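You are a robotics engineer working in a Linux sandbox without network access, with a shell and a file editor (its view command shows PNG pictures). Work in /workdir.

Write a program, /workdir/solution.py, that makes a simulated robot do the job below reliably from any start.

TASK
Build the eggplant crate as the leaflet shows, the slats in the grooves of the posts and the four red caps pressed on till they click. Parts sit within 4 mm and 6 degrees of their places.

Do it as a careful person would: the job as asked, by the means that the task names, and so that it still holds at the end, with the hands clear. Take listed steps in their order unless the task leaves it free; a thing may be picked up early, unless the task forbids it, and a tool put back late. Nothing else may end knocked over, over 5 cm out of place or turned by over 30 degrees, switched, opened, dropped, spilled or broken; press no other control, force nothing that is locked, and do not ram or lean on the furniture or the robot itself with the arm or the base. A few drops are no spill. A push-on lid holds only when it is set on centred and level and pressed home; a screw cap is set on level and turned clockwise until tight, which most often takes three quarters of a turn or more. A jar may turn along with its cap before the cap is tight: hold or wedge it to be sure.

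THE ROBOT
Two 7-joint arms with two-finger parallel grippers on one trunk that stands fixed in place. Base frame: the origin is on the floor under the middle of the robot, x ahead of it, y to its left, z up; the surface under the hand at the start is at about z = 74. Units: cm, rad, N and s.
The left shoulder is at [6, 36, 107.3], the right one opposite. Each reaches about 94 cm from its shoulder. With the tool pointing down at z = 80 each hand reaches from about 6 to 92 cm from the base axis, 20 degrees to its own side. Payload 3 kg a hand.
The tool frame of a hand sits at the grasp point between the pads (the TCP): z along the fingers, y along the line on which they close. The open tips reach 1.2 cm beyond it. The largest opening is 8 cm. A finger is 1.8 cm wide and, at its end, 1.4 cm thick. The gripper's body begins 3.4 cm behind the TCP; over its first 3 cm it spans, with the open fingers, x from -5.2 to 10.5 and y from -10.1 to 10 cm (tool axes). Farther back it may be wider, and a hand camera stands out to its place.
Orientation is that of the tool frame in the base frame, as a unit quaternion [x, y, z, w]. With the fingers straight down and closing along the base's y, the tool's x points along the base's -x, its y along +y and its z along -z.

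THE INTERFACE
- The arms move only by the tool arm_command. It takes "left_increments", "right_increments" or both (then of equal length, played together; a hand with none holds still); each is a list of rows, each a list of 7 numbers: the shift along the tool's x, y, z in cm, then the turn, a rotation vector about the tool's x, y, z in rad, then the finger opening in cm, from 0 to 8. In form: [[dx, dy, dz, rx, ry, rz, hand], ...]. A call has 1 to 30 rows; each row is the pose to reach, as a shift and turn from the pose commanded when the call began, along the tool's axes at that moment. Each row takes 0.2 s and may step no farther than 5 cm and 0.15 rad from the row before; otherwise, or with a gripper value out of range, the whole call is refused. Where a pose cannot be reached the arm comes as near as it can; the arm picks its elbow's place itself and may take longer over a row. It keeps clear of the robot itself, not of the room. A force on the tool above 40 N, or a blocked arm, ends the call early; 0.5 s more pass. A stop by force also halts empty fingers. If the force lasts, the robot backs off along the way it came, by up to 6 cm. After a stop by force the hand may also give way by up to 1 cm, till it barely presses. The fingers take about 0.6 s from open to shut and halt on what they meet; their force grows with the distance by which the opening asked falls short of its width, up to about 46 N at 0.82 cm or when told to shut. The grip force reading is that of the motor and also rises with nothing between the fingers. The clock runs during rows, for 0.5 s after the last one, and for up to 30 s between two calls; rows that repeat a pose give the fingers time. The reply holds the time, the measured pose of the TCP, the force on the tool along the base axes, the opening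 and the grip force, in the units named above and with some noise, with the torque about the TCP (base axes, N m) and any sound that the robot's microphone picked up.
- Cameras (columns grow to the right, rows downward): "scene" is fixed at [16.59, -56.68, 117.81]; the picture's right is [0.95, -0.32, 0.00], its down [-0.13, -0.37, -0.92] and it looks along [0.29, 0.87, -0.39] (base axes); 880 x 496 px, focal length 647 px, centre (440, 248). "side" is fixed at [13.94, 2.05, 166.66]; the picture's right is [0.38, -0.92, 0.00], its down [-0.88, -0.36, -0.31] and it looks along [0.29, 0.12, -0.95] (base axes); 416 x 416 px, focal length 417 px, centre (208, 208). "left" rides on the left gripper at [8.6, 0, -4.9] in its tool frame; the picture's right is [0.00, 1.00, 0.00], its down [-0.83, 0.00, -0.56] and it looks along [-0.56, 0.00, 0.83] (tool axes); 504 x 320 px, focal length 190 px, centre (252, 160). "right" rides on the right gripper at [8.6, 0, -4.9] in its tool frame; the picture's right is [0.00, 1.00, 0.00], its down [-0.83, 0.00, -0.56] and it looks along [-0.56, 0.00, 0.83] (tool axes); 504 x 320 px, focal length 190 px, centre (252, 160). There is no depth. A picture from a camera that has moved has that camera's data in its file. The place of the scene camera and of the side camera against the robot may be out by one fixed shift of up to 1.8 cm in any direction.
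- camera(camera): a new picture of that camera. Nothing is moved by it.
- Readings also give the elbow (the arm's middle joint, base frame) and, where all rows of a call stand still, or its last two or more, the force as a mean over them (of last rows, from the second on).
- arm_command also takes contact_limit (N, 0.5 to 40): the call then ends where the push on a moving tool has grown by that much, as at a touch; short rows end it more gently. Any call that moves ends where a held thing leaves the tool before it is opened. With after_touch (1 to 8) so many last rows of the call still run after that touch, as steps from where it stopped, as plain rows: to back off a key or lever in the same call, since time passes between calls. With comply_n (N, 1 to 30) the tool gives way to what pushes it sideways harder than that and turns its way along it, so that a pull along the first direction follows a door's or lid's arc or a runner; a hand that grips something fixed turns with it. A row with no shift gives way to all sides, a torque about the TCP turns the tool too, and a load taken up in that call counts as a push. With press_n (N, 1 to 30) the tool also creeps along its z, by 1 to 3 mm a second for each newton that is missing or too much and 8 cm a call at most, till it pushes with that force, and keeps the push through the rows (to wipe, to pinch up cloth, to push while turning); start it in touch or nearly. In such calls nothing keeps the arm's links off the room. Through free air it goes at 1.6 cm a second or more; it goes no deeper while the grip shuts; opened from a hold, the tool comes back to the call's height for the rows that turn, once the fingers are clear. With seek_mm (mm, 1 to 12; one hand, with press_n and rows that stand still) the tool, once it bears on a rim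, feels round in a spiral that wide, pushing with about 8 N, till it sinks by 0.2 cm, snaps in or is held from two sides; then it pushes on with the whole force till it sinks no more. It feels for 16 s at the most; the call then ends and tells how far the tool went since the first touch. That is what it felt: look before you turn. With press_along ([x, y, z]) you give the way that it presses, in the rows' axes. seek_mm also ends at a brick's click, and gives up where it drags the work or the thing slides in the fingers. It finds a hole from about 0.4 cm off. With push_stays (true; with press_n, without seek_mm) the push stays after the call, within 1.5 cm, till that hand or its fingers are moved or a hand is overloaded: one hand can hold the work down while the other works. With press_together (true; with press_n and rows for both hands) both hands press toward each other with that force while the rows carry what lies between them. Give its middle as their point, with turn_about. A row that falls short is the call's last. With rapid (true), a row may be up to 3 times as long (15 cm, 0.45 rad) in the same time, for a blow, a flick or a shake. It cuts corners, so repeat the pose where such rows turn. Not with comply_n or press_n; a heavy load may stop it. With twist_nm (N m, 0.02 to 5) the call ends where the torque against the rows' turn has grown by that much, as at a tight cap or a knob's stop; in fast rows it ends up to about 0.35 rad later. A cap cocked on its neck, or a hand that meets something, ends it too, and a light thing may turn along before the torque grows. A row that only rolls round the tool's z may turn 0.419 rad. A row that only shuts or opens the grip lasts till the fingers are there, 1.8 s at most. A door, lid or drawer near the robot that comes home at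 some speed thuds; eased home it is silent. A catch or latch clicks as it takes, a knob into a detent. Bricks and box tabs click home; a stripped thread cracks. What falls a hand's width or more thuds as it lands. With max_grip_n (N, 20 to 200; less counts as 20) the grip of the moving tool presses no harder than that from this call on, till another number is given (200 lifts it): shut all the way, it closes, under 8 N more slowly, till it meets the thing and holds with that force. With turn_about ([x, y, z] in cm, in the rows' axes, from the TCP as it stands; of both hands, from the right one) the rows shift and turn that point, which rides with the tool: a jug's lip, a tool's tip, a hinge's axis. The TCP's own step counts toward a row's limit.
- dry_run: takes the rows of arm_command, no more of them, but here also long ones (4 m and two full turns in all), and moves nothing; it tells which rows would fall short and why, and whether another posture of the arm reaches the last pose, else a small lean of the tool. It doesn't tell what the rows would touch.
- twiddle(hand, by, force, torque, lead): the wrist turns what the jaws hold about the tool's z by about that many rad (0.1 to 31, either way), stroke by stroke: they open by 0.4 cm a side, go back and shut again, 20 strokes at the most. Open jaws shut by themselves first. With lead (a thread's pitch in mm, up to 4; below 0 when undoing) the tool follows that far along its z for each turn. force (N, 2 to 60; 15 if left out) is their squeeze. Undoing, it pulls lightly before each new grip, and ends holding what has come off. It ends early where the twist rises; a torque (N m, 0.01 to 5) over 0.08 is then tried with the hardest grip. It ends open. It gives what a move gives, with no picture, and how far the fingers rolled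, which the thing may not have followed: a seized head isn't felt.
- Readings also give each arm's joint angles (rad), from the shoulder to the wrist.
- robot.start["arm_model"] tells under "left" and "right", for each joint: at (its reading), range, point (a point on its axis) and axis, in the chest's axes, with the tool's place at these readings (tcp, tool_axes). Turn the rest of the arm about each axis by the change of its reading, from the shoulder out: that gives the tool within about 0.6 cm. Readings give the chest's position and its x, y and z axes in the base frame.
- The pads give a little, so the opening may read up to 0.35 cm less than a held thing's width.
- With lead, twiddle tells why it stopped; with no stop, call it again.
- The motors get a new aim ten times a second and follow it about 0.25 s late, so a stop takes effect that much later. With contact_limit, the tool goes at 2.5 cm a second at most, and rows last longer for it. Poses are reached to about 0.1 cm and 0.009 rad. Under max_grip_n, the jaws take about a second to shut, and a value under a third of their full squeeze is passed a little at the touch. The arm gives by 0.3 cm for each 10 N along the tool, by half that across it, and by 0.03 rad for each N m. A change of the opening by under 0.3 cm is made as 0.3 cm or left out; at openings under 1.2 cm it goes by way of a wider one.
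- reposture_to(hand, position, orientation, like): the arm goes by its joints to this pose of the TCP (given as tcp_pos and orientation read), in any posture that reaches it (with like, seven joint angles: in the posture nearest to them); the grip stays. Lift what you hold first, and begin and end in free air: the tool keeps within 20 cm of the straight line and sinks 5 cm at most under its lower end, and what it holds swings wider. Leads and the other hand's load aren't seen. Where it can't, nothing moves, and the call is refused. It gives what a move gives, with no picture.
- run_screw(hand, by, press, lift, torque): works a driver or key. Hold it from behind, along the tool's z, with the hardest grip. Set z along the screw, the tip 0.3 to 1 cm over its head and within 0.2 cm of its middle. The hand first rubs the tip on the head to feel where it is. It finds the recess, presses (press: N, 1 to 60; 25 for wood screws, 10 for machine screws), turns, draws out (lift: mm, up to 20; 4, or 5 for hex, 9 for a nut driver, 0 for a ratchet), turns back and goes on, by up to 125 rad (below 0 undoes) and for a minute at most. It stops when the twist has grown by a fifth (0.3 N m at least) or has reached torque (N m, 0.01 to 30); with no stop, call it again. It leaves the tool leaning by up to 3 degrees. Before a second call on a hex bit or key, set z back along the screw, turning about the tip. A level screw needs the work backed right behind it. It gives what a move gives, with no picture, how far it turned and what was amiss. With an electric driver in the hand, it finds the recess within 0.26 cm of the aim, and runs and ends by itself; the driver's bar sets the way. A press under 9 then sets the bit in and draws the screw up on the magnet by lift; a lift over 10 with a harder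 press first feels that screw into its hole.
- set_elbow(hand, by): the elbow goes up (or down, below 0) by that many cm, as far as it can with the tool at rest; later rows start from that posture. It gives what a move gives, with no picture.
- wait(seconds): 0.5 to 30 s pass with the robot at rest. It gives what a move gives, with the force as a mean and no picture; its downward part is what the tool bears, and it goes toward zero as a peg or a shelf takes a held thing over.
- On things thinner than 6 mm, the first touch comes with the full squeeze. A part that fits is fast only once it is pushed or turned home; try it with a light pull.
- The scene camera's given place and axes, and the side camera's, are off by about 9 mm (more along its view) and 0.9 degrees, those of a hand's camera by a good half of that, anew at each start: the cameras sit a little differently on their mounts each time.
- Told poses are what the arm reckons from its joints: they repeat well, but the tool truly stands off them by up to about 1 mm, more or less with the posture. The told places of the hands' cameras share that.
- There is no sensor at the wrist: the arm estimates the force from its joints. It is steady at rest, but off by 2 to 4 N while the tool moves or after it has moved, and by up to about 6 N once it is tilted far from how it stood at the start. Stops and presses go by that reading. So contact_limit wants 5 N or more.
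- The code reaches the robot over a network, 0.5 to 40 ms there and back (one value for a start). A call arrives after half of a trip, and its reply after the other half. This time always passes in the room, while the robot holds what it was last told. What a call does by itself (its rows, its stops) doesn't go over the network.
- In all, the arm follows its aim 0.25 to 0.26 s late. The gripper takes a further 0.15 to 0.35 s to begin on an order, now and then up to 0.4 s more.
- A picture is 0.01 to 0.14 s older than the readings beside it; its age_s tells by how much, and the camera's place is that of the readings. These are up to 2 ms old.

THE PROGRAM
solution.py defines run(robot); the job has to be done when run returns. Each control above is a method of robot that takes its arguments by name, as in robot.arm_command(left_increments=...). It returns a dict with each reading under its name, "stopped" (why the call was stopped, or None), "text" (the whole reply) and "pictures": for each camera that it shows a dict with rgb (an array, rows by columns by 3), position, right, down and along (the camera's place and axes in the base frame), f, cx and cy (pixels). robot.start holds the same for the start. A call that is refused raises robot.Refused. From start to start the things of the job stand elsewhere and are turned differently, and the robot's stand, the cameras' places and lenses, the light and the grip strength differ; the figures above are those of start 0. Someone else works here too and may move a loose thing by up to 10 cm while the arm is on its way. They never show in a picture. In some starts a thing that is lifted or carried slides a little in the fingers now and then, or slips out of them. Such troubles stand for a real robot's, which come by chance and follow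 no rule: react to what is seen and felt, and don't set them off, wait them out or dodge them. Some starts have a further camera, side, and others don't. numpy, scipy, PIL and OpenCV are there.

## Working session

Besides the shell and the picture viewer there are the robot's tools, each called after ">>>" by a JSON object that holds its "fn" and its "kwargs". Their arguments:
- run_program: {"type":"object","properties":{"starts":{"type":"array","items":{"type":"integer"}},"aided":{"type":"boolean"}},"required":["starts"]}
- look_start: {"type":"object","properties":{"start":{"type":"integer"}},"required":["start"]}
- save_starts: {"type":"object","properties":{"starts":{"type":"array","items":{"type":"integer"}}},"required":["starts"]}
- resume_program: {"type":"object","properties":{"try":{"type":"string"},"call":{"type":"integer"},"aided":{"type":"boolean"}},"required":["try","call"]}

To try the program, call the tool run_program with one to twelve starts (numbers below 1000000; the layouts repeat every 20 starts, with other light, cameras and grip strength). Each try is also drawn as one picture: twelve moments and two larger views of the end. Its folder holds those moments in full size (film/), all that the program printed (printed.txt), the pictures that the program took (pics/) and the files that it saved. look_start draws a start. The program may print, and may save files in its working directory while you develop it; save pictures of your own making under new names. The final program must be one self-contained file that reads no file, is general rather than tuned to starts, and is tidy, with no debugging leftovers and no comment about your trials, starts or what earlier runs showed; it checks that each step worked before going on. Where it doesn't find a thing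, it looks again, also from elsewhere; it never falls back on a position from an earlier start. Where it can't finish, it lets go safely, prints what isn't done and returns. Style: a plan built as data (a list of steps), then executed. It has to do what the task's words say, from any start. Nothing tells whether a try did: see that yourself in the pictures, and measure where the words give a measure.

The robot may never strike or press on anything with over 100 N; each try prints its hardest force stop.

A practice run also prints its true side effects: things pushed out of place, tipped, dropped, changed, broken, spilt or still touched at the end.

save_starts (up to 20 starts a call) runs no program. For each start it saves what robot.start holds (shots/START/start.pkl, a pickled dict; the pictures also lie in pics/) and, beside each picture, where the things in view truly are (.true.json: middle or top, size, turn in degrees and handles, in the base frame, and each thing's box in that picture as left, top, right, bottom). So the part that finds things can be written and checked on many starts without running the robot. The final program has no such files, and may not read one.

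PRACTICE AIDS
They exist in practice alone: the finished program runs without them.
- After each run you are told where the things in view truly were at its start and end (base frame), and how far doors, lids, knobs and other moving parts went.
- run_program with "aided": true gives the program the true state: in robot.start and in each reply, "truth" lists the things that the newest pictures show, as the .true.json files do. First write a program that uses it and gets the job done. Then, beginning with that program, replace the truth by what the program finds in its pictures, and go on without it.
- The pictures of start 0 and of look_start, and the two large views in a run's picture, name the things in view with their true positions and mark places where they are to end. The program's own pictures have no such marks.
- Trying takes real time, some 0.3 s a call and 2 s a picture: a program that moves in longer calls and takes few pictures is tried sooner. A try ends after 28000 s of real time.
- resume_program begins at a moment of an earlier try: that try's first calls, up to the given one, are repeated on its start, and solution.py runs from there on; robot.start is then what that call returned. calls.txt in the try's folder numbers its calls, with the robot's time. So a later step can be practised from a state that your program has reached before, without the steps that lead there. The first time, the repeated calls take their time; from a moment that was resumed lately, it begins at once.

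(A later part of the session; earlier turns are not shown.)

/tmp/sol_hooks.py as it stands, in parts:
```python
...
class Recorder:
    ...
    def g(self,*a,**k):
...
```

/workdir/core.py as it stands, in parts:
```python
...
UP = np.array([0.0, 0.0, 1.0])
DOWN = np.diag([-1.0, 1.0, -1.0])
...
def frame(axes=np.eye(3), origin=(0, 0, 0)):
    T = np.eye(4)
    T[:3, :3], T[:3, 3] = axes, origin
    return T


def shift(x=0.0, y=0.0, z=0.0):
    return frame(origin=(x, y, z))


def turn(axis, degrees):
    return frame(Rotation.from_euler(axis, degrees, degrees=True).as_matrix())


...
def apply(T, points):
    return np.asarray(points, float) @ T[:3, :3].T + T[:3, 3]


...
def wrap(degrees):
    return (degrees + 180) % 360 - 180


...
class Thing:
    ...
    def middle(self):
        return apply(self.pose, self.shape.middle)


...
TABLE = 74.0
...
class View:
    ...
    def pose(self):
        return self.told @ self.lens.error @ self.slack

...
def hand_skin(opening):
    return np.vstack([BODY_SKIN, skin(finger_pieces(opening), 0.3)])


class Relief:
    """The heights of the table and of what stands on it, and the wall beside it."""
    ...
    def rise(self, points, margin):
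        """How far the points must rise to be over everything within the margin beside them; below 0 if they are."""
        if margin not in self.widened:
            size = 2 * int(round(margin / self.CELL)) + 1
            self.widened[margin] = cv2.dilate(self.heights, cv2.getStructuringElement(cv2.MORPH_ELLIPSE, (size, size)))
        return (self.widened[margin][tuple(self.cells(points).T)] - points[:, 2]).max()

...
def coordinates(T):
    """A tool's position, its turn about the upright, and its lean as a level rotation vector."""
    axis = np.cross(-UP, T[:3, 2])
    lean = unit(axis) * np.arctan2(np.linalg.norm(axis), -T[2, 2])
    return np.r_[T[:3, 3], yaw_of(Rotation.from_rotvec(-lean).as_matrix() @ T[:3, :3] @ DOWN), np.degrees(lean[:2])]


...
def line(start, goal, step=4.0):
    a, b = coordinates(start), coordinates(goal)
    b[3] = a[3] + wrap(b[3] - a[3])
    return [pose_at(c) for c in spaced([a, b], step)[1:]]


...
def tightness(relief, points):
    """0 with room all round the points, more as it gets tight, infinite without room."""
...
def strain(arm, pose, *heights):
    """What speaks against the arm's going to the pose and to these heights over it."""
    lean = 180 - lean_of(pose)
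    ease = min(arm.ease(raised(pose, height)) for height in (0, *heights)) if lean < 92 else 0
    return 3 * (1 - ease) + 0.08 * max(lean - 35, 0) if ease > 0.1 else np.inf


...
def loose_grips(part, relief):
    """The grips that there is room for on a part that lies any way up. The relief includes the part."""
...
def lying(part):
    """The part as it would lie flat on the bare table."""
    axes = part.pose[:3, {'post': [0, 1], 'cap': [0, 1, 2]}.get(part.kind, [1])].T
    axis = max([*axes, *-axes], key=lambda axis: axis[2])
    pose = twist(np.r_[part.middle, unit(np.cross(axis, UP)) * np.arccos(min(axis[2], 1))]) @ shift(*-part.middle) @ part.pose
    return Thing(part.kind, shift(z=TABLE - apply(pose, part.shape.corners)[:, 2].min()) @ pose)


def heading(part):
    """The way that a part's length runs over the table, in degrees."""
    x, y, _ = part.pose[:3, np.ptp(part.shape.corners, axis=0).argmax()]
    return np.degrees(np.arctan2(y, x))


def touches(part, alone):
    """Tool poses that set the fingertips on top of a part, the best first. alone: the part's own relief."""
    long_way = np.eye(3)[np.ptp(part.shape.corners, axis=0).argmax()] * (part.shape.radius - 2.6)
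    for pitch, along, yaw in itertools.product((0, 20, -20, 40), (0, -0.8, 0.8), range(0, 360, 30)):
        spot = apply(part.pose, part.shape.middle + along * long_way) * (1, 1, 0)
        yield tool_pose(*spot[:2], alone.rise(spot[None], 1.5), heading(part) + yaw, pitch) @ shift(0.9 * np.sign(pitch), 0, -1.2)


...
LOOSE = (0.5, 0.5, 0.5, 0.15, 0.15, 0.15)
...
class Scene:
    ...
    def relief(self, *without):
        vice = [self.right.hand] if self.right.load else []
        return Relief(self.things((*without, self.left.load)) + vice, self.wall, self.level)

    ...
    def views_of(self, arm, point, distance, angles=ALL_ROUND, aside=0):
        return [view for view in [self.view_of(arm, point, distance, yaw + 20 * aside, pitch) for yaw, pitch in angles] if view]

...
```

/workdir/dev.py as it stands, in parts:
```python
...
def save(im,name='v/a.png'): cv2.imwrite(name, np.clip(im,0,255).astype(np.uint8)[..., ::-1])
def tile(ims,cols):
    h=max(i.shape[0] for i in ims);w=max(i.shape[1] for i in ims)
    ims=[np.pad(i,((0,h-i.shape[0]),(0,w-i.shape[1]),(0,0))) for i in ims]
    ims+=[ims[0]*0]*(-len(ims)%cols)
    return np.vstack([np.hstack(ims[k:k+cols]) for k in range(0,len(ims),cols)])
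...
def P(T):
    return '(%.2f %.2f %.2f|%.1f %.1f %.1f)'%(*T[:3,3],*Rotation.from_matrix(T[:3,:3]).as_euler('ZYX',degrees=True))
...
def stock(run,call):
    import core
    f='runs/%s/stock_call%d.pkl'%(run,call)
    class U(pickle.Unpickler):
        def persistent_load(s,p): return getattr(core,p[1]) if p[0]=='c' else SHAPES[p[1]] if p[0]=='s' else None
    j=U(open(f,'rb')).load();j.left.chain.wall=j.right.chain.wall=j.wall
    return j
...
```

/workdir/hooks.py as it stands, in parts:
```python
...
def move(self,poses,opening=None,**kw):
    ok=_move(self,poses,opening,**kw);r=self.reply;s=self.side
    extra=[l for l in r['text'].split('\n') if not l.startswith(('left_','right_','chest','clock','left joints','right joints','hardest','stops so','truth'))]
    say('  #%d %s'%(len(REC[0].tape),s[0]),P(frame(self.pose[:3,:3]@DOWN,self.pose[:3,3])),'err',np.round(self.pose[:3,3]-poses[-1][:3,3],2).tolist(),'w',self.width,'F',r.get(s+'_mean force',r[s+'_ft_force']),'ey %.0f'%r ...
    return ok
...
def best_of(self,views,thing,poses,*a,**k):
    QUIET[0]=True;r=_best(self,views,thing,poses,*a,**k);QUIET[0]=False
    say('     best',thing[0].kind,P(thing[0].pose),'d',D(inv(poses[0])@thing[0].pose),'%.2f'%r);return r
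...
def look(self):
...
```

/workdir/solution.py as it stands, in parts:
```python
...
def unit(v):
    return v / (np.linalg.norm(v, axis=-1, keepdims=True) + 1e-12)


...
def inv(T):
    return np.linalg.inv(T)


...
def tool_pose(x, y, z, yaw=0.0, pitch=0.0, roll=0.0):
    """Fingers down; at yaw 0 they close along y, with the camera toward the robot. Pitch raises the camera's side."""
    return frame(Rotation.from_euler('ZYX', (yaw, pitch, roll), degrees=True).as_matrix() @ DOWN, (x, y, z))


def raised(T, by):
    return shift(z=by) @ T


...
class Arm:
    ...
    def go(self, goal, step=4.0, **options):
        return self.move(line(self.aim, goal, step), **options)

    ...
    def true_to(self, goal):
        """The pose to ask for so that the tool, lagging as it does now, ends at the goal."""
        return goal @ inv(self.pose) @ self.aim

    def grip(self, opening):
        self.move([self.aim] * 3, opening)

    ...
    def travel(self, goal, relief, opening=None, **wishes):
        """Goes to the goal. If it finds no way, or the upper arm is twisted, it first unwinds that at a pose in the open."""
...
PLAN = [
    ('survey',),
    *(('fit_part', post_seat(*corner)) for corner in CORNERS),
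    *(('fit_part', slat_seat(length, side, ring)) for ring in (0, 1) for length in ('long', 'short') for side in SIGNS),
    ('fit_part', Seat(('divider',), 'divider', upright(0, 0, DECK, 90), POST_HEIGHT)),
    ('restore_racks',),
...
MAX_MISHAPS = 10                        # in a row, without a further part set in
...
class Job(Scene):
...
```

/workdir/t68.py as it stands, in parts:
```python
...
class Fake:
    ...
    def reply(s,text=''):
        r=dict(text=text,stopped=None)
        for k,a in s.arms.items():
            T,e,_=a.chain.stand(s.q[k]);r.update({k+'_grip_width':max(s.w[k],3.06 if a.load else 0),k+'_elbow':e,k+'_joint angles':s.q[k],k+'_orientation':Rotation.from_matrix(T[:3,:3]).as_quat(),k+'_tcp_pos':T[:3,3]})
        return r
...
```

```bash
cd /workdir && cat > t85.py <<'E'
from dev import *
j=stock('029_start131',256);j.misses=[];j.unsure=False
rack=j.fixtures['long rack'];S=[p for p in j.parts if p.kind=='long slat' and p not in j.seated.values()]
for p in S:
    t=time.time();g=loose_grips(p,Relief([rack]+S,j.wall));print(P(p.pose),len(g),'%.1fs'%(time.time()-t))
    for x in g[:4]: print('   ',np.round(coordinates(p.pose@x.approach)).astype(int),x.width,x.firm,x.opening,'%.1f'%x.cost)
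p=S[1];alone=Relief([p],j.wall);rel=j.relief(p);pts=apply(p.pose,p.shape.points);d=turn('z',heading(p))[:3,0]
print([round(rel.rise(pts+k*d,0),2) for k in np.arange(-15,15,1.5)])
n=0
for T in touches(p,alone):
    if strain(j.left,T,7,14)+tightness(rel,apply(T,hand_skin(1.2)))<np.inf: n+=1;last=T
print('touches',n)
E
python t85.py 2>&1 | head -50
```

```text
(68.42 38.63 74.79|19.8 -0.0 1.0) 0 1.5s
(65.98 46.42 76.09|-167.8 -0.9 -57.8) 0 5.2s
(67.55 41.05 79.18|-160.3 0.1 168.8) 0 3.3s
[np.float64(3.58), np.float64(1.1), np.float64(-1.13), np.float64(-1.1), np.float64(-1.08), np.float64(-1.06), np.float64(-0.82), np.float64(-0.79), np.float64(-0.77), np.float64(0.92), np.float64(0.68), np.float64(0.07), np.float64(-0.08), np.float64(-0.06), np.float64(-0.04), np.float64(-0.01), np.float64(0.01), np.float64(0.03), np.float64(0.05), np.float64(0.08)]
touches 64
```

```bash
cd /workdir && sed -n 1,142p parts/b_kit.py | cut -c1-170; sed -n 120,150p hooks.py; cat build.py
```

```text
# ------------------------------------------------------------------ the kit and the hand

TABLE = 74.0
TABLE_AREA = (20, -26), (95, 70)
TABLE_WARMTH = -0.26                    # the log of its red over its blue
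WORK_WIDTH = 73.0                       # from the wall to just past the tape line
DECK = 1.8                              # top of the crate's floor
CORNER = (9.5, 6.2)                     # the sockets, from the floor's middle
POST_HEIGHT, TENON, SLAT_HEIGHT, DIVIDER_HEIGHT, CAP_HEIGHT, CAP_DEPTH = 9.7, 1.5, 4.4, 8.2, 1.55, 0.8
LONG, SHORT = 17.8, 11.2
RACK_BED, RACK_PITCH = 0.8, 3.4


def floor_shape(socket=0.73):
    x, y = CORNER
    pieces = [box(-8.1, 8.1, -2.2, 2.2, 0, DECK)]
    for a in SIGNS:
        pieces += [box(a * 8.1, a * 10.9, socket - y, y - socket, 0, DECK), box(-8.1, 8.1, a * 3.0, a * 7.4, 0, DECK),
                   box(a * 0.5, a * 1.23, -4.95, 4.95, DECK, 3.2)]
        for b in SIGNS:
            beside = b * (y - socket), b * (y + socket), 0, DECK
            pieces += [box(a * 8.1, a * 10.9, b * (y + socket), b * 7.6, 0, DECK),
                       box(a * 8.1, a * (x - socket), *beside), box(a * (x + socket), a * 10.9, *beside)]
    return Shape(pieces)


def post_shape(groove=0.4, tenon=0.665, bevel=0.12):
    """Origin in the middle of the shoulder; the grooves face +x and +y."""
    def lip(x0, x1, y0, y1):
        return loft((0, x0, x1, y0, y1), (POST_HEIGHT - 0.28, x0, x1, y0, y1),
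                    (POST_HEIGHT, x0 + bevel, x1 - bevel, y0 + bevel, y1 - bevel))
    tip = tenon - bevel
    return Shape([box(-1.2, 0.5, -1.2, 0.5, 0, POST_HEIGHT),
                  lip(0.38, 1.2, -1.2, -groove), lip(-1.2, -groove, 0.38, 1.2), lip(groove, 1.2, groove, 1.2),
                  loft((0, -tenon, tenon, -tenon, tenon), (0.3 - TENON, -tenon, tenon, -tenon, tenon), (-TENON, -tip, tip, -tip, tip))])


def board(x0, x1, height, bevel=0.08):
    whole, slim = (x0, x1, -0.35, 0.35), (x0 + bevel, x1 - bevel, bevel - 0.35, 0.35 - bevel)
    return loft((0, *slim), (0.3, *whole), (height - 0.3, *whole), (height, *slim))


def slat_shape(length):
    """Origin in the middle of the foot, x along the slat."""
    end = length / 2
    return Shape([box(1.6 - end, end - 1.6, -0.35, 0.35, 0.5, SLAT_HEIGHT - 0.5),
                  board(-end, 1.6 - end, SLAT_HEIGHT), board(end - 1.6, end, SLAT_HEIGHT)])


def cap_shape(outer=1.53, inner=1.25):
    """Origin in the middle of the socket's rim."""
    walls = [box(a * inner, a * outer, -outer, outer, 0, CAP_DEPTH) for a in SIGNS]
    walls += [box(-inner, inner, a * inner, a * outer, 0, CAP_DEPTH) for a in SIGNS]
    return Shape([box(-outer, outer, -outer, outer, CAP_DEPTH, CAP_HEIGHT), *walls], 0.15)


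def rack_slots(count):
    return [RACK_PITCH * ((count - 1) / 2 - k) for k in range(count)]


def rack_shape(length, count):
    end, side = length / 2, RACK_PITCH * count / 2 - 0.1
    cuts = [side] + [y + d for y in rack_slots(count) for d in (0.5, -0.5)] + [-side]
    return Shape([box(-end - 0.35, end + 0.35, -side, side, 0, 0.62)] +
                 [box(a * (end - 1.3), a * (end - 0.3), y0, y1, 0.62, 2.07) for a in SIGNS for y0, y1 in zip(cuts[::2], cuts[1::2])])


SHAPES = {
    'floor': floor_shape(),
    'post': post_shape(),
    'long slat': slat_shape(LONG),
    'short slat': slat_shape(SHORT),
    'divider': Shape([board(-5.67, 5.67, DIVIDER_HEIGHT, 0.06)]),
    'cap': cap_shape(),
    'post rack': Shape([box(-2.3, 2.3, -10.8, 10.8, 0, 1.95), box(-8.05, -2.3, -10.8, 10.8, 0, 0.4)]),
    'long rack': rack_shape(LONG, 4),
    'short rack': rack_shape(SHORT, 5),
    'leaflet': Shape([apply(shift(z=0.55) @ turn('y', 29.6), box(0, 0.15, -20.9, 20.9, 0, 30.3))], 0.5),
}

# The parts: how many there are, and what they look like.
KIT = {'long slat': (4, 'wood'), 'post': (4, 'wood'), 'short slat': (4, 'wood'), 'divider': (1, 'green'), 'cap': (4, 'red')}
QUARTERS = (0, 90, 180, 270)


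def turns_of(kind, yaws, flips=(0,)):
    """Turns of a part about its middle."""
    middle = shift(*SHAPES[kind].middle)
    return [middle @ turn('z', yaw) @ turn('x', flip) @ inv(middle) for flip in flips for yaw in yaws]


# The turns that leave a part the same, and those that leave it nearly the same to look at.
ALIKE = {'post': [np.eye(4)], 'cap': turns_of('cap', QUARTERS),
         **{kind: turns_of(kind, (0, 180), (0, 180)) for kind in ('long slat', 'short slat', 'divider')}}
MISTAKABLE = {'post': [shift(z=z) @ T for z in (0, -1.5, 1.5) for T in turns_of('post', QUARTERS, (0, 180))],
              'cap': turns_of('cap', (0, 90), QUARTERS),
              **{kind: [shift(x, 0, z) for x in (0, -1.5, 1.5) for z in (0, -0.5, 0.5)] for kind in ('long slat', 'short slat', 'divider')}}

# What each rack holds when it is full, and where.
RACKS = {
    'long rack': [('long slat', shift(0, y, RACK_BED)) for y in rack_slots(4)],
    'short rack': [(kind, shift(0, y, RACK_BED)) for kind, y in zip(['short slat'] * 4 + ['divider'], rack_slots(5))],
    'post rack': [('post', shift(0, y, 1.95)) for y in (8.1, 2.7, -2.7, -8.1)],
}

# The hand camera on its mount, in the tool frame.
MOUNT = frame(np.array([(0, 1, 0), (-0.8268, 0, -0.5625), (-0.5625, 0, 0.8268)]).T, (8.6, 0, -4.9))

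HAND_BODY = [
    loft((-3.4, -1.7, 1.7, -9.4, 9.4), (-4.5, -2.0, 2.0, -10.3, 10.1), (-9.0, -3.2, 3.2, -10.3, 10.2), (-12.5, -3.2, 3.2, -9.5, 10.2)),
    box(-5.25, -2.0, -1.7, 1.7, -8.2, -4.5),                                            # box on its back
    np.array([(x, y, z) for x, z in ((9.25, -4.8), (11.1, -7.2), (9.2, -8.6), (7.4, -6.1)) for y in (-1.25, 1.25)]),    # camera
    np.array([(x, y, z) for x, z in ((2.5, -9.0), (8.0, -6.7), (8.4, -7.7), (2.9, -10.0)) for y in (-0.5, 0.5)]),       # its stalk
    box(-6.0, 5.0, -9.3, 5.0, -16.0, -10.7), box(-6.0, 6.0, -6.0, 6.0, -27.0, -16.0),   # wrist
]


def finger_pieces(opening):
    half = opening / 2
    return [piece * (1, side, 1) for side in SIGNS for piece in (
        box(-0.9, 0.9, half, half + 1.4, -0.7, 1.2),
        loft((-0.6, -0.95, 0.95, half + 0.5, half + 1.45), (-2.3, -1.05, 1.05, half + 0.3, half + 2.55),
             (-3.5, -1.05, 1.05, half + 0.3, half + 2.55)))]


@lru_cache(maxsize=None)
def finger_shape(opening):
    return Shape(finger_pieces(opening), 1.0)


def pad_shape():
    """The dark pads of the open fingers as the hand's camera sees them, without their rounded inner edges."""
    shape = Shape([loft((-0.55, -0.9, 0.9, 4 * side, 4.87 * side), (0.96, -0.9, 0.9, 4 * side, 4.96 * side)) for side in SIGNS], 0.15)
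    shape.step = shape.step * (abs(shape.points[:, 1]) > 4.25)
    return shape


@lru_cache(maxsize=None)
def hand_shape(opening):
    return Shape(HAND_BODY + finger_pieces(opening), 3.0)
            self.__dict__.update({**dict(edge=44,asides=itertools.cycle((0,-1,1)),surveyed=True,level=TABLE),**job.__dict__})
        Job.__init__=init
    try: _run(rec)
    except Exception as e:
        say(traceback.format_exc());print('FAILED',repr(e)[:200])
    finally:
        if type(robot).__name__!='Fake':
            def lean(r): return {**r,'pictures':{c:{k:v for k,v in p.items() if k!='rgb'} for c,p in r['pictures'].items()}} if isinstance(r,dict) and r.get('pictures') else r
            with open('tape.pkl','wb') as f: pickle.dump((lean(robot.start),[(n,k,lean(r)) for n,k,r in rec.tape]),f)
            with open('snaps.pkl','wb') as f: pickle.dump(SNAPS,f)
        print('time %.0f'%(time.time()-T0))
import sys,glob
src=''.join(open(f).read() for f in sorted(glob.glob('parts/[a-y]_*.py')))
open('core.py','w').write(src)
for extra in sys.argv[1:]:
    if extra.endswith('.pkl'):
        import zlib,base64,re
        k,c=0,int(re.findall(r'call(\d+)',extra)[0])
        src+='\nRESUME=(%d,%r);CALL0=%d\n'%(k,base64.b64encode(zlib.compress(open(extra,'rb').read())),c)
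    elif '=' in extra: src+='\n'+extra+'\n'
    else: src+='\n\n'+open(extra).read()
open('solution.py','w').write(src)
```

```bash
cd /workdir && cat > exp1.py <<'E'
def exp(self):
    JOB[0]=self;arm=self.right;part=[p for p in self.parts if p.kind=='divider'][0]
    self.left.travel(tool_pose(42,34,104),self.relief())
    C=[apply(part.pose,(x,0,z)) for x in (-5.67,5.67) for z in (0,8.2)]
    c=min(C,key=lambda c:c[1]*2+c[0]);loc=apply(inv(part.pose),c)
    u=unit(part.pose[:3,:3]@np.array([-np.sign(loc[0]),0,1 if loc[2]<4 else -1]));yaw=np.degrees(np.arctan2(u[1],u[0]))
    for s,force in ((1.2,20),(1.2,200)):
        at=c+s*u;T=tool_pose(at[0],at[1],c[2]+0.3,yaw)
        arm.travel(raised(T,5),self.relief(),7)
        arm.look();arm.go(arm.true_to(T),0.5,contact_limit=8)
        arm.move([arm.aim]*8,0,max_grip_n=force);print('closed',force,arm.width)
        arm.look()
        if arm.width<1: arm.grip(7);arm.go(raised(T,8));arm.look();return
        arm.go(raised(arm.aim,4),0.5);print('lifted',arm.width);arm.look()
        arm.move([arm.aim]*25);print('held',arm.width);arm.look()
        arm.go(raised(T,0.1),0.5,contact_limit=8);arm.grip(7);arm.go(raised(T,5))
Job.exp=exp;PLAN[:]=[('exp',)];MAX_MISHAPS=1;Job.give_up=lambda self:None
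E
python build.py hooks.py runs/029_start128/stock_call821.pkl exp1.py && sed -i "s/dict(edge=44,/dict(unsure=False,edge=44,/" hooks.py solution.py
```

```text
(no output)
```

>>> {"fn": "resume_program", "kwargs": {"try": "029_start128", "call": 821, "aided": true}}

```text
start 128: the program ran to its end; ended at 1025 s after 12 calls; force stops 0; side effects: none; picture: runs/030_start128/film.png
truly, at the start (base frame, cm): crate floor middle [72.6, 14.5, 75.6], turned -88.0 degrees; corner post middle [56.0, 23.9, 80.1], turned -94.0 degrees; corner post middle [55.7, 18.5, 80.1], turned -4.0 degrees; corner post middle [55.3, 13.1, 80.1], turned -94.0 degrees; corner post middle [55.0, 7.8, 80.1], turned 176.0 degrees; long slat middle [65.8, 41.4, 77.0], turned 1.0 degrees; short slat middle [74.8, -0.7, 77.0], turned -7.0 degrees; long slat middle [65.9, 38.0, 77.0], turned 1.0 degrees; short slat middle [74.4, -4.0, 77.0], turned -7.0 degrees; long slat middle [65.9, 34.6, 77.0], turned 1.0 degrees; short slat middle [74.0, -7.4, 77.0], turned -7.0 degrees; long slat middle [66.0, 31.2, 77.0], turned 1.0 degrees; short slat middle [73.6, -10.8, 77.0], turned -7.0 degrees; divider middle [73.2, -14.2, 78.9], turned -7.0 degrees; corner cap middle [76.6, 48.4, 74.8], turned -167.0 degrees; corner cap middle [50.5, 6.8, 75.2], turned 97.0 degrees
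truly, at the end (base frame, cm): crate floor middle [72.6, 14.6, 75.6], turned -88.0 degrees; corner post middle [66.1, 23.9, 80.0], turned -88.0 degrees; corner post middle [66.7, 4.9, 80.0], turned 3.0 degrees; corner post middle [78.4, 24.3, 80.0], turned -179.0 degrees; corner post middle [79.1, 5.4, 80.0], turned 92.0 degrees; long slat middle [78.7, 14.8, 78.0], turned -88.0 degrees; short slat middle [72.8, 5.2, 78.0], turned 2.0 degrees; long slat middle [66.4, 14.5, 78.0], turned -88.0 degrees; short slat middle [72.3, 24.2, 78.0], turned 2.0 degrees; long slat middle [66.4, 14.5, 82.4], turned -88.0 degrees; short slat middle [72.2, 24.2, 82.4], turned 2.0 degrees; long slat middle [78.8, 14.9, 82.4], turned -88.0 degrees; short slat middle [72.9, 5.2, 82.4], turned 2.0 degrees; divider middle [76.4, -13.9, 76.0], turned -12.0 degrees; corner cap middle [76.6, 48.4, 74.8], turned -167.0 degrees; corner cap middle [50.5, 6.8, 75.2], turned 97.0 degrees
closed 20 0.0
time 958
```

```bash
cd /workdir && cut -c1-200 runs/030_start128/log.txt | head -20; ls runs/030_start128/pics | tail -4; python - <<'E'
from dev import *
fs=sorted(glob.glob('runs/030_start128/pics/*right*.png'))[-3:]
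save(tile([cv2.resize(np.array(Image.open(f).convert('RGB')),None,fx=1.3,fy=1.3) for f in fs],2))
E
```

```text
  #3 l (42.08 34.08 103.91|-0.1 -0.1 0.0) err [0.08, 0.08, -0.09] w 7.97 F [0.91, -1.37, 0.3] ey 34  
  #5 r (68.95 -17.27 81.49|37.7 -0.0 0.1) err [-0.06, 0.08, -0.05] w 7.0 F [1.81, 0.3, -1.11] ey -24  
  #7 r (68.99 -17.36 76.63|37.7 -0.0 0.1) err [-0.05, 0.08, -0.04] w 7.0 F [1.44, -0.33, -0.7] ey -24 {'contact_limit': 8} 
  #8 r (68.96 -17.35 76.65|37.4 -0.0 0.1) err [-0.08, 0.09, -0.02] w 0.0 F [1.01, 0.19, -1.2] ey -24 {'max_grip_n': 20} 
     truth #9 OFF divider [76.4, -13.9, 76.0] d[2.2, 0.8, -0.3] tilt 91
  #10 r (68.96 -17.35 76.65|37.4 -0.0 0.1) err [-0.08, 0.09, -0.02] w 7.0 F [1.06, 0.41, -1.31] ey -24  
  #11 r (68.92 -17.28 84.55|37.4 -0.0 0.1) err [-0.09, 0.07, 0.01] w 7.0 F [1.7, 0.02, -0.89] ey -25  
879_right.json
879_right.png
882_right.json
882_right.png
```

View /workdir/v/a.png

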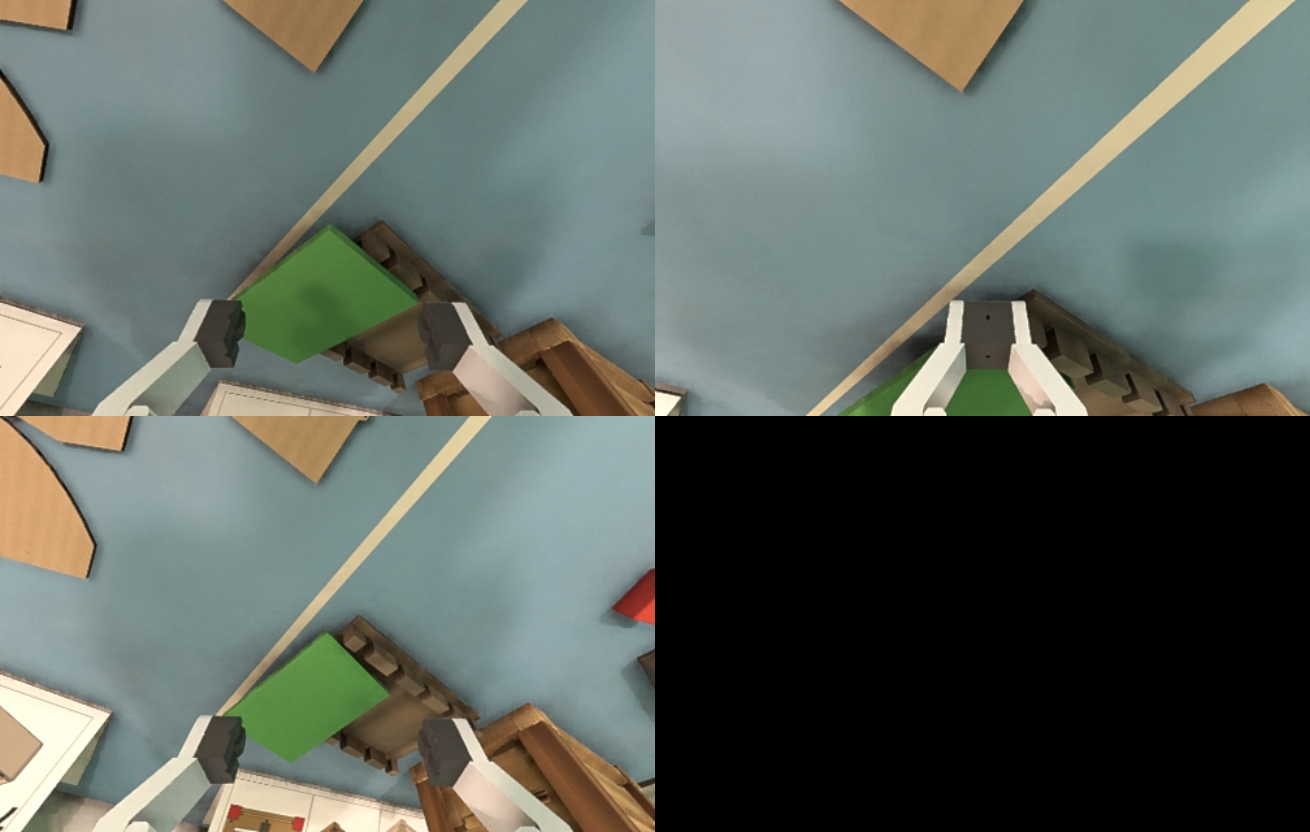

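```bash
cd /workdir && cat > exp1.py <<'E'
def exp(self):
    JOB[0]=self;arm=self.right;part=[p for p in self.parts if p.kind=='divider'][0]
    self.left.travel(tool_pose(42,34,104),self.relief())
    T=tool_pose(*part.middle[:2]+(-2,1.5),part.middle[2]+1.55,0)
    arm.travel(raised(T,3),self.relief(),1.2);arm.go(raised(T,-1.5),0.4,contact_limit=7)
    arm.move(line(arm.aim,shift(-14,0)@arm.aim,1.0),press_n=10,press_along=arm.downward)
    arm.go(raised(arm.aim,8),opening=8)
    def measure():
        views=self.views_of(arm,part.middle,19,((0,10),(60,10),(120,10)))
        part.pose=lying(part).pose
        s=self.best_of(views,[part],[shift(x,y)@part.pose for x in (-2,0,2) for y in (-2,0,2)],LOOSE,(8,6,4,3,2),12);print('fit %.2f'%s,P(part.pose))
    part.pose=shift(-14,0)@part.pose;measure()
    for mode,roll,force in (('tilt',7,20),('tilt',7,30),('straight',0,30)):
        yaw=wrap(2*heading(part))/2;mid=part.middle
        T=tool_pose(mid[0],mid[1],TABLE+1.2,yaw)
        tip=shift(0,4,1.2);rolled=lambda a:T@tip@turn('x',a)@inv(tip)
        s=1 if apply(rolled(roll),(0,-4,1.2))[2]>apply(rolled(-roll),(0,-4,1.2))[2] else -1
        side=T[:3,1]
        if mode=='tilt':
            start=shift(*0.5*side+0.35*UP)@rolled(s*roll)
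            arm.travel(raised(start,4),self.relief(),8);arm.go(arm.true_to(start),0.4,contact_limit=6)
            arm.go(arm.true_to(shift(*-0.2*side+0.3*UP)@rolled(s*roll)),0.2);arm.look()
            arm.move([arm.true_to(shift(*-0.2*side+0.3*UP*a/roll)@rolled(s*a)) for a in np.linspace(roll,0,10)],contact_limit=force)
        else:
            arm.travel(raised(T,4),self.relief(),8);arm.go(arm.true_to(raised(T,0.9)),0.4,contact_limit=6)
            arm.move([arm.aim]*10,press_n=force,press_along=arm.downward)
        print(mode,force,'down',P(frame(arm.pose[:3,:3]@DOWN,arm.pose[:3,3])),arm.width,arm.reply['right_ft_force']);arm.look()
        arm.grip(0);print('shut',arm.width)
        arm.go(raised(arm.aim,3),0.5);print('lifted',arm.width);arm.look()
        if arm.width>7:
            arm.move([arm.aim]*20,8);arm.look();print('opened',arm.width);return
        arm.grip(8);measure()
Job.exp=exp;PLAN[:]=[('exp',)];MAX_MISHAPS=1;Job.give_up=lambda self:None
E
python build.py hooks.py runs/029_start128/stock_call821.pkl exp1.py
```

```text
(no output)
```

>>> {"fn": "resume_program", "kwargs": {"try": "029_start128", "call": 821, "aided": true}}

```text
start 128: the program ran to its end; ended at 1126 s after 75 calls; force stops 2, the hardest at 41 N; side effects: none; picture: runs/031_start128/film.png
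truly, at the start (base frame, cm): crate floor middle [72.6, 14.5, 75.6], turned -88.0 degrees; corner post middle [56.0, 23.9, 80.1], turned -94.0 degrees; corner post middle [55.7, 18.5, 80.1], turned -4.0 degrees; corner post middle [55.3, 13.1, 80.1], turned -94.0 degrees; corner post middle [55.0, 7.8, 80.1], turned 176.0 degrees; long slat middle [65.8, 41.4, 77.0], turned 1.0 degrees; short slat middle [74.8, -0.7, 77.0], turned -7.0 degrees; long slat middle [65.9, 38.0, 77.0], turned 1.0 degrees; short slat middle [74.4, -4.0, 77.0], turned -7.0 degrees; long slat middle [65.9, 34.6, 77.0], turned 1.0 degrees; short slat middle [74.0, -7.4, 77.0], turned -7.0 degrees; long slat middle [66.0, 31.2, 77.0], turned 1.0 degrees; short slat middle [73.6, -10.8, 77.0], turned -7.0 degrees; divider middle [73.2, -14.2, 78.9], turned -7.0 degrees; corner cap middle [76.6, 48.4, 74.8], turned -167.0 degrees; corner cap middle [50.5, 6.8, 75.2], turned 97.0 degrees
truly, at the end (base frame, cm): crate floor middle [72.6, 14.6, 75.6], turned -88.0 degrees; corner post middle [66.1, 23.9, 80.0], turned -88.0 degrees; corner post middle [66.7, 4.9, 80.0], turned 3.0 degrees; corner post middle [78.4, 24.3, 80.0], turned -179.0 degrees; corner post middle [79.1, 5.4, 80.0], turned 92.0 degrees; long slat middle [78.7, 14.8, 78.0], turned -88.0 degrees; short slat middle [72.8, 5.2, 78.0], turned 2.0 degrees; long slat middle [66.4, 14.5, 78.0], turned -88.0 degrees; short slat middle [72.3, 24.2, 78.0], turned 2.0 degrees; long slat middle [66.4, 14.5, 82.4], turned -88.0 degrees; short slat middle [72.2, 24.2, 82.4], turned 2.0 degrees; long slat middle [78.8, 14.9, 82.4], turned -88.0 degrees; short slat middle [72.9, 5.2, 82.4], turned 2.0 degrees; divider middle [61.8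, -19.2, 74.3], turned -8.0 degrees; corner cap middle [76.6, 48.4, 74.8], turned -167.0 degrees; corner cap middle [50.5, 6.8, 75.2], turned 97.0 degrees
fit 0.94 (62.46 -10.64 74.61|172.9 3.2 -90.1)
tilt 20 down (62.02 -14.90 75.84|-7.3 -0.1 -0.5) 8.0 [-1.6, -2.7, 11.7]
shut 4.15
lifted 1.95
fit 0.98 (62.36 -13.26 74.61|171.7 2.8 -90.1)
tilt 30 down (61.83 -17.50 75.84|-8.9 -0.2 -0.8) 8.0 [-1.8, 0.2, 11.5]
shut 1.77
lifted 0.0
fit 0.97 (62.15 -16.27 74.29|171.6 -0.3 -90.0)
straight 30 down (61.67 -20.30 75.81|-8.7 0.0 0.0) 8.0 [-7.0, -2.7, 30.8]
shut 7.65
lifted 0.0
fit 0.95 (62.49 -15.05 74.27|171.6 -0.2 -89.7)
time 81
```

```bash
cd /workdir && grep -v "^     " runs/031_start128/log.txt | cut -c1-200 | sed -n 8,60p | grep -v "w 8.0[0-9]* F.*ey -[0-9]*  *$" | head -30; python - <<'E'
from dev import *
fs=sorted(glob.glob('runs/031_start128/pics/*right*.png'),key=lambda f:int(os.path.basename(f).split('_')[0]));print(len(fs))
fs=[fs[k] for k in (-20,-19,-18,-17,-14,-13,-12,-11,-8,-7)] if len(fs)>=20 else fs
save(tile([np.array(Image.open(f).convert('RGB')) for f in fs],3))
E
```

```text
  #20 r (62.07 -14.03 76.05|-7.1 0.3 -7.0) err [-0.01, 0.02, -0.01] w 8.0 F [2.12, 0.46, -1.25] ey -20 {'contact_limit': 6} 
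  #23 r (62.02 -14.90 75.84|-7.3 -0.1 -0.5) err [0.05, 0.03, 0.61] w 8.0 F [-2.05, -2.69, 11.95] ey -22 {'contact_limit': 20} 
  #25 r (62.25 -14.48 76.67|-7.0 -0.8 -1.3) err [0.23, 0.42, 0.83] w 4.15 F [1.46, 8.24, 24.62] ey -22  
  #26 r (62.13 -14.86 78.79|-6.9 -0.6 -0.3) err [-0.12, -0.38, -0.88] w 1.95 F [2.56, 3.63, 8.92] ey -22  
  #40 r (61.82 -16.60 76.04|-8.3 -0.1 -6.7) err [-0.01, 0.07, -0.07] w 8.0 F [1.45, -0.06, -0.91] ey -21 {'contact_limit': 6} 
  #43 r (61.83 -17.50 75.84|-8.9 -0.2 -0.8) err [0.09, 0.09, 0.5] w 8.0 F [-2.04, 0.08, 11.48] ey -23 {'contact_limit': 30} 
  #45 r (61.95 -17.30 75.94|-8.7 0.0 -1.0) err [0.12, 0.2, 0.1] w 1.77 F [-0.48, 0.58, 11.61] ey -23  stopped in row 1 (right hand): the force on the tool passed its limit at 40 N (the readings are fr
  #46 r (61.90 -17.38 78.88|-8.7 0.0 -1.0) err [-0.05, -0.08, -0.06] w 0.0 F [0.43, -0.4, -0.52] ey -23  
  #48 r (61.90 -17.38 78.88|-8.7 0.0 -1.0) err [-0.05, -0.08, -0.06] w 7.97 F [0.36, -0.48, -0.48] ey -23  
  #50 r (61.54 -17.39 85.58|-0.1 9.9 -0.0) err [-0.05, -0.07, -0.03] w 7.97 F [3.03, -0.35, -0.67] ey -26  
  #53 r (61.67 -17.49 85.53|59.9 9.9 0.0) err [-0.01, -0.02, -0.08] w 7.97 F [1.58, 0.61, -0.56] ey -26  
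  #56 r (61.77 -17.52 85.59|120.0 10.0 -0.1) err [-0.09, -0.05, -0.02] w 7.97 F [1.75, -0.32, -0.32] ey -28  
  #59 r (61.52 -20.33 79.12|-8.5 -0.2 0.1) err [-0.03, -0.01, -0.08] w 7.97 F [2.91, 0.1, -0.57] ey -24  
  #60 r (61.57 -20.35 76.09|-8.4 0.4 0.2) err [-0.01, -0.04, -0.09] w 7.97 F [2.27, -0.1, -0.2] ey -24 {'contact_limit': 6} 
  #61 r (61.67 -20.30 75.81|-8.7 0.0 0.0) err [0.09, 0.01, -0.37] w 8.0 F [-5.77, -3.06, 26.29] ey -24 {'press_n': 30, 'press_along': [-0.0038437962107196436, 0.002288085615550064, 0.9999899948974021]
  #63 r (61.84 -20.23 75.93|-8.6 -0.4 -0.1) err [0.17, 0.07, 0.12] w 7.65 F [-7.32, -3.06, 31.82] ey -23  stopped in row 1 (right hand): the force on the tool passed its limit at 41 N (the readings ar
  #64 r (61.82 -20.26 78.86|-8.6 -0.4 0.1) err [-0.02, -0.03, -0.07] w 0.0 F [2.18, 0.93, -0.55] ey -24  
20
```

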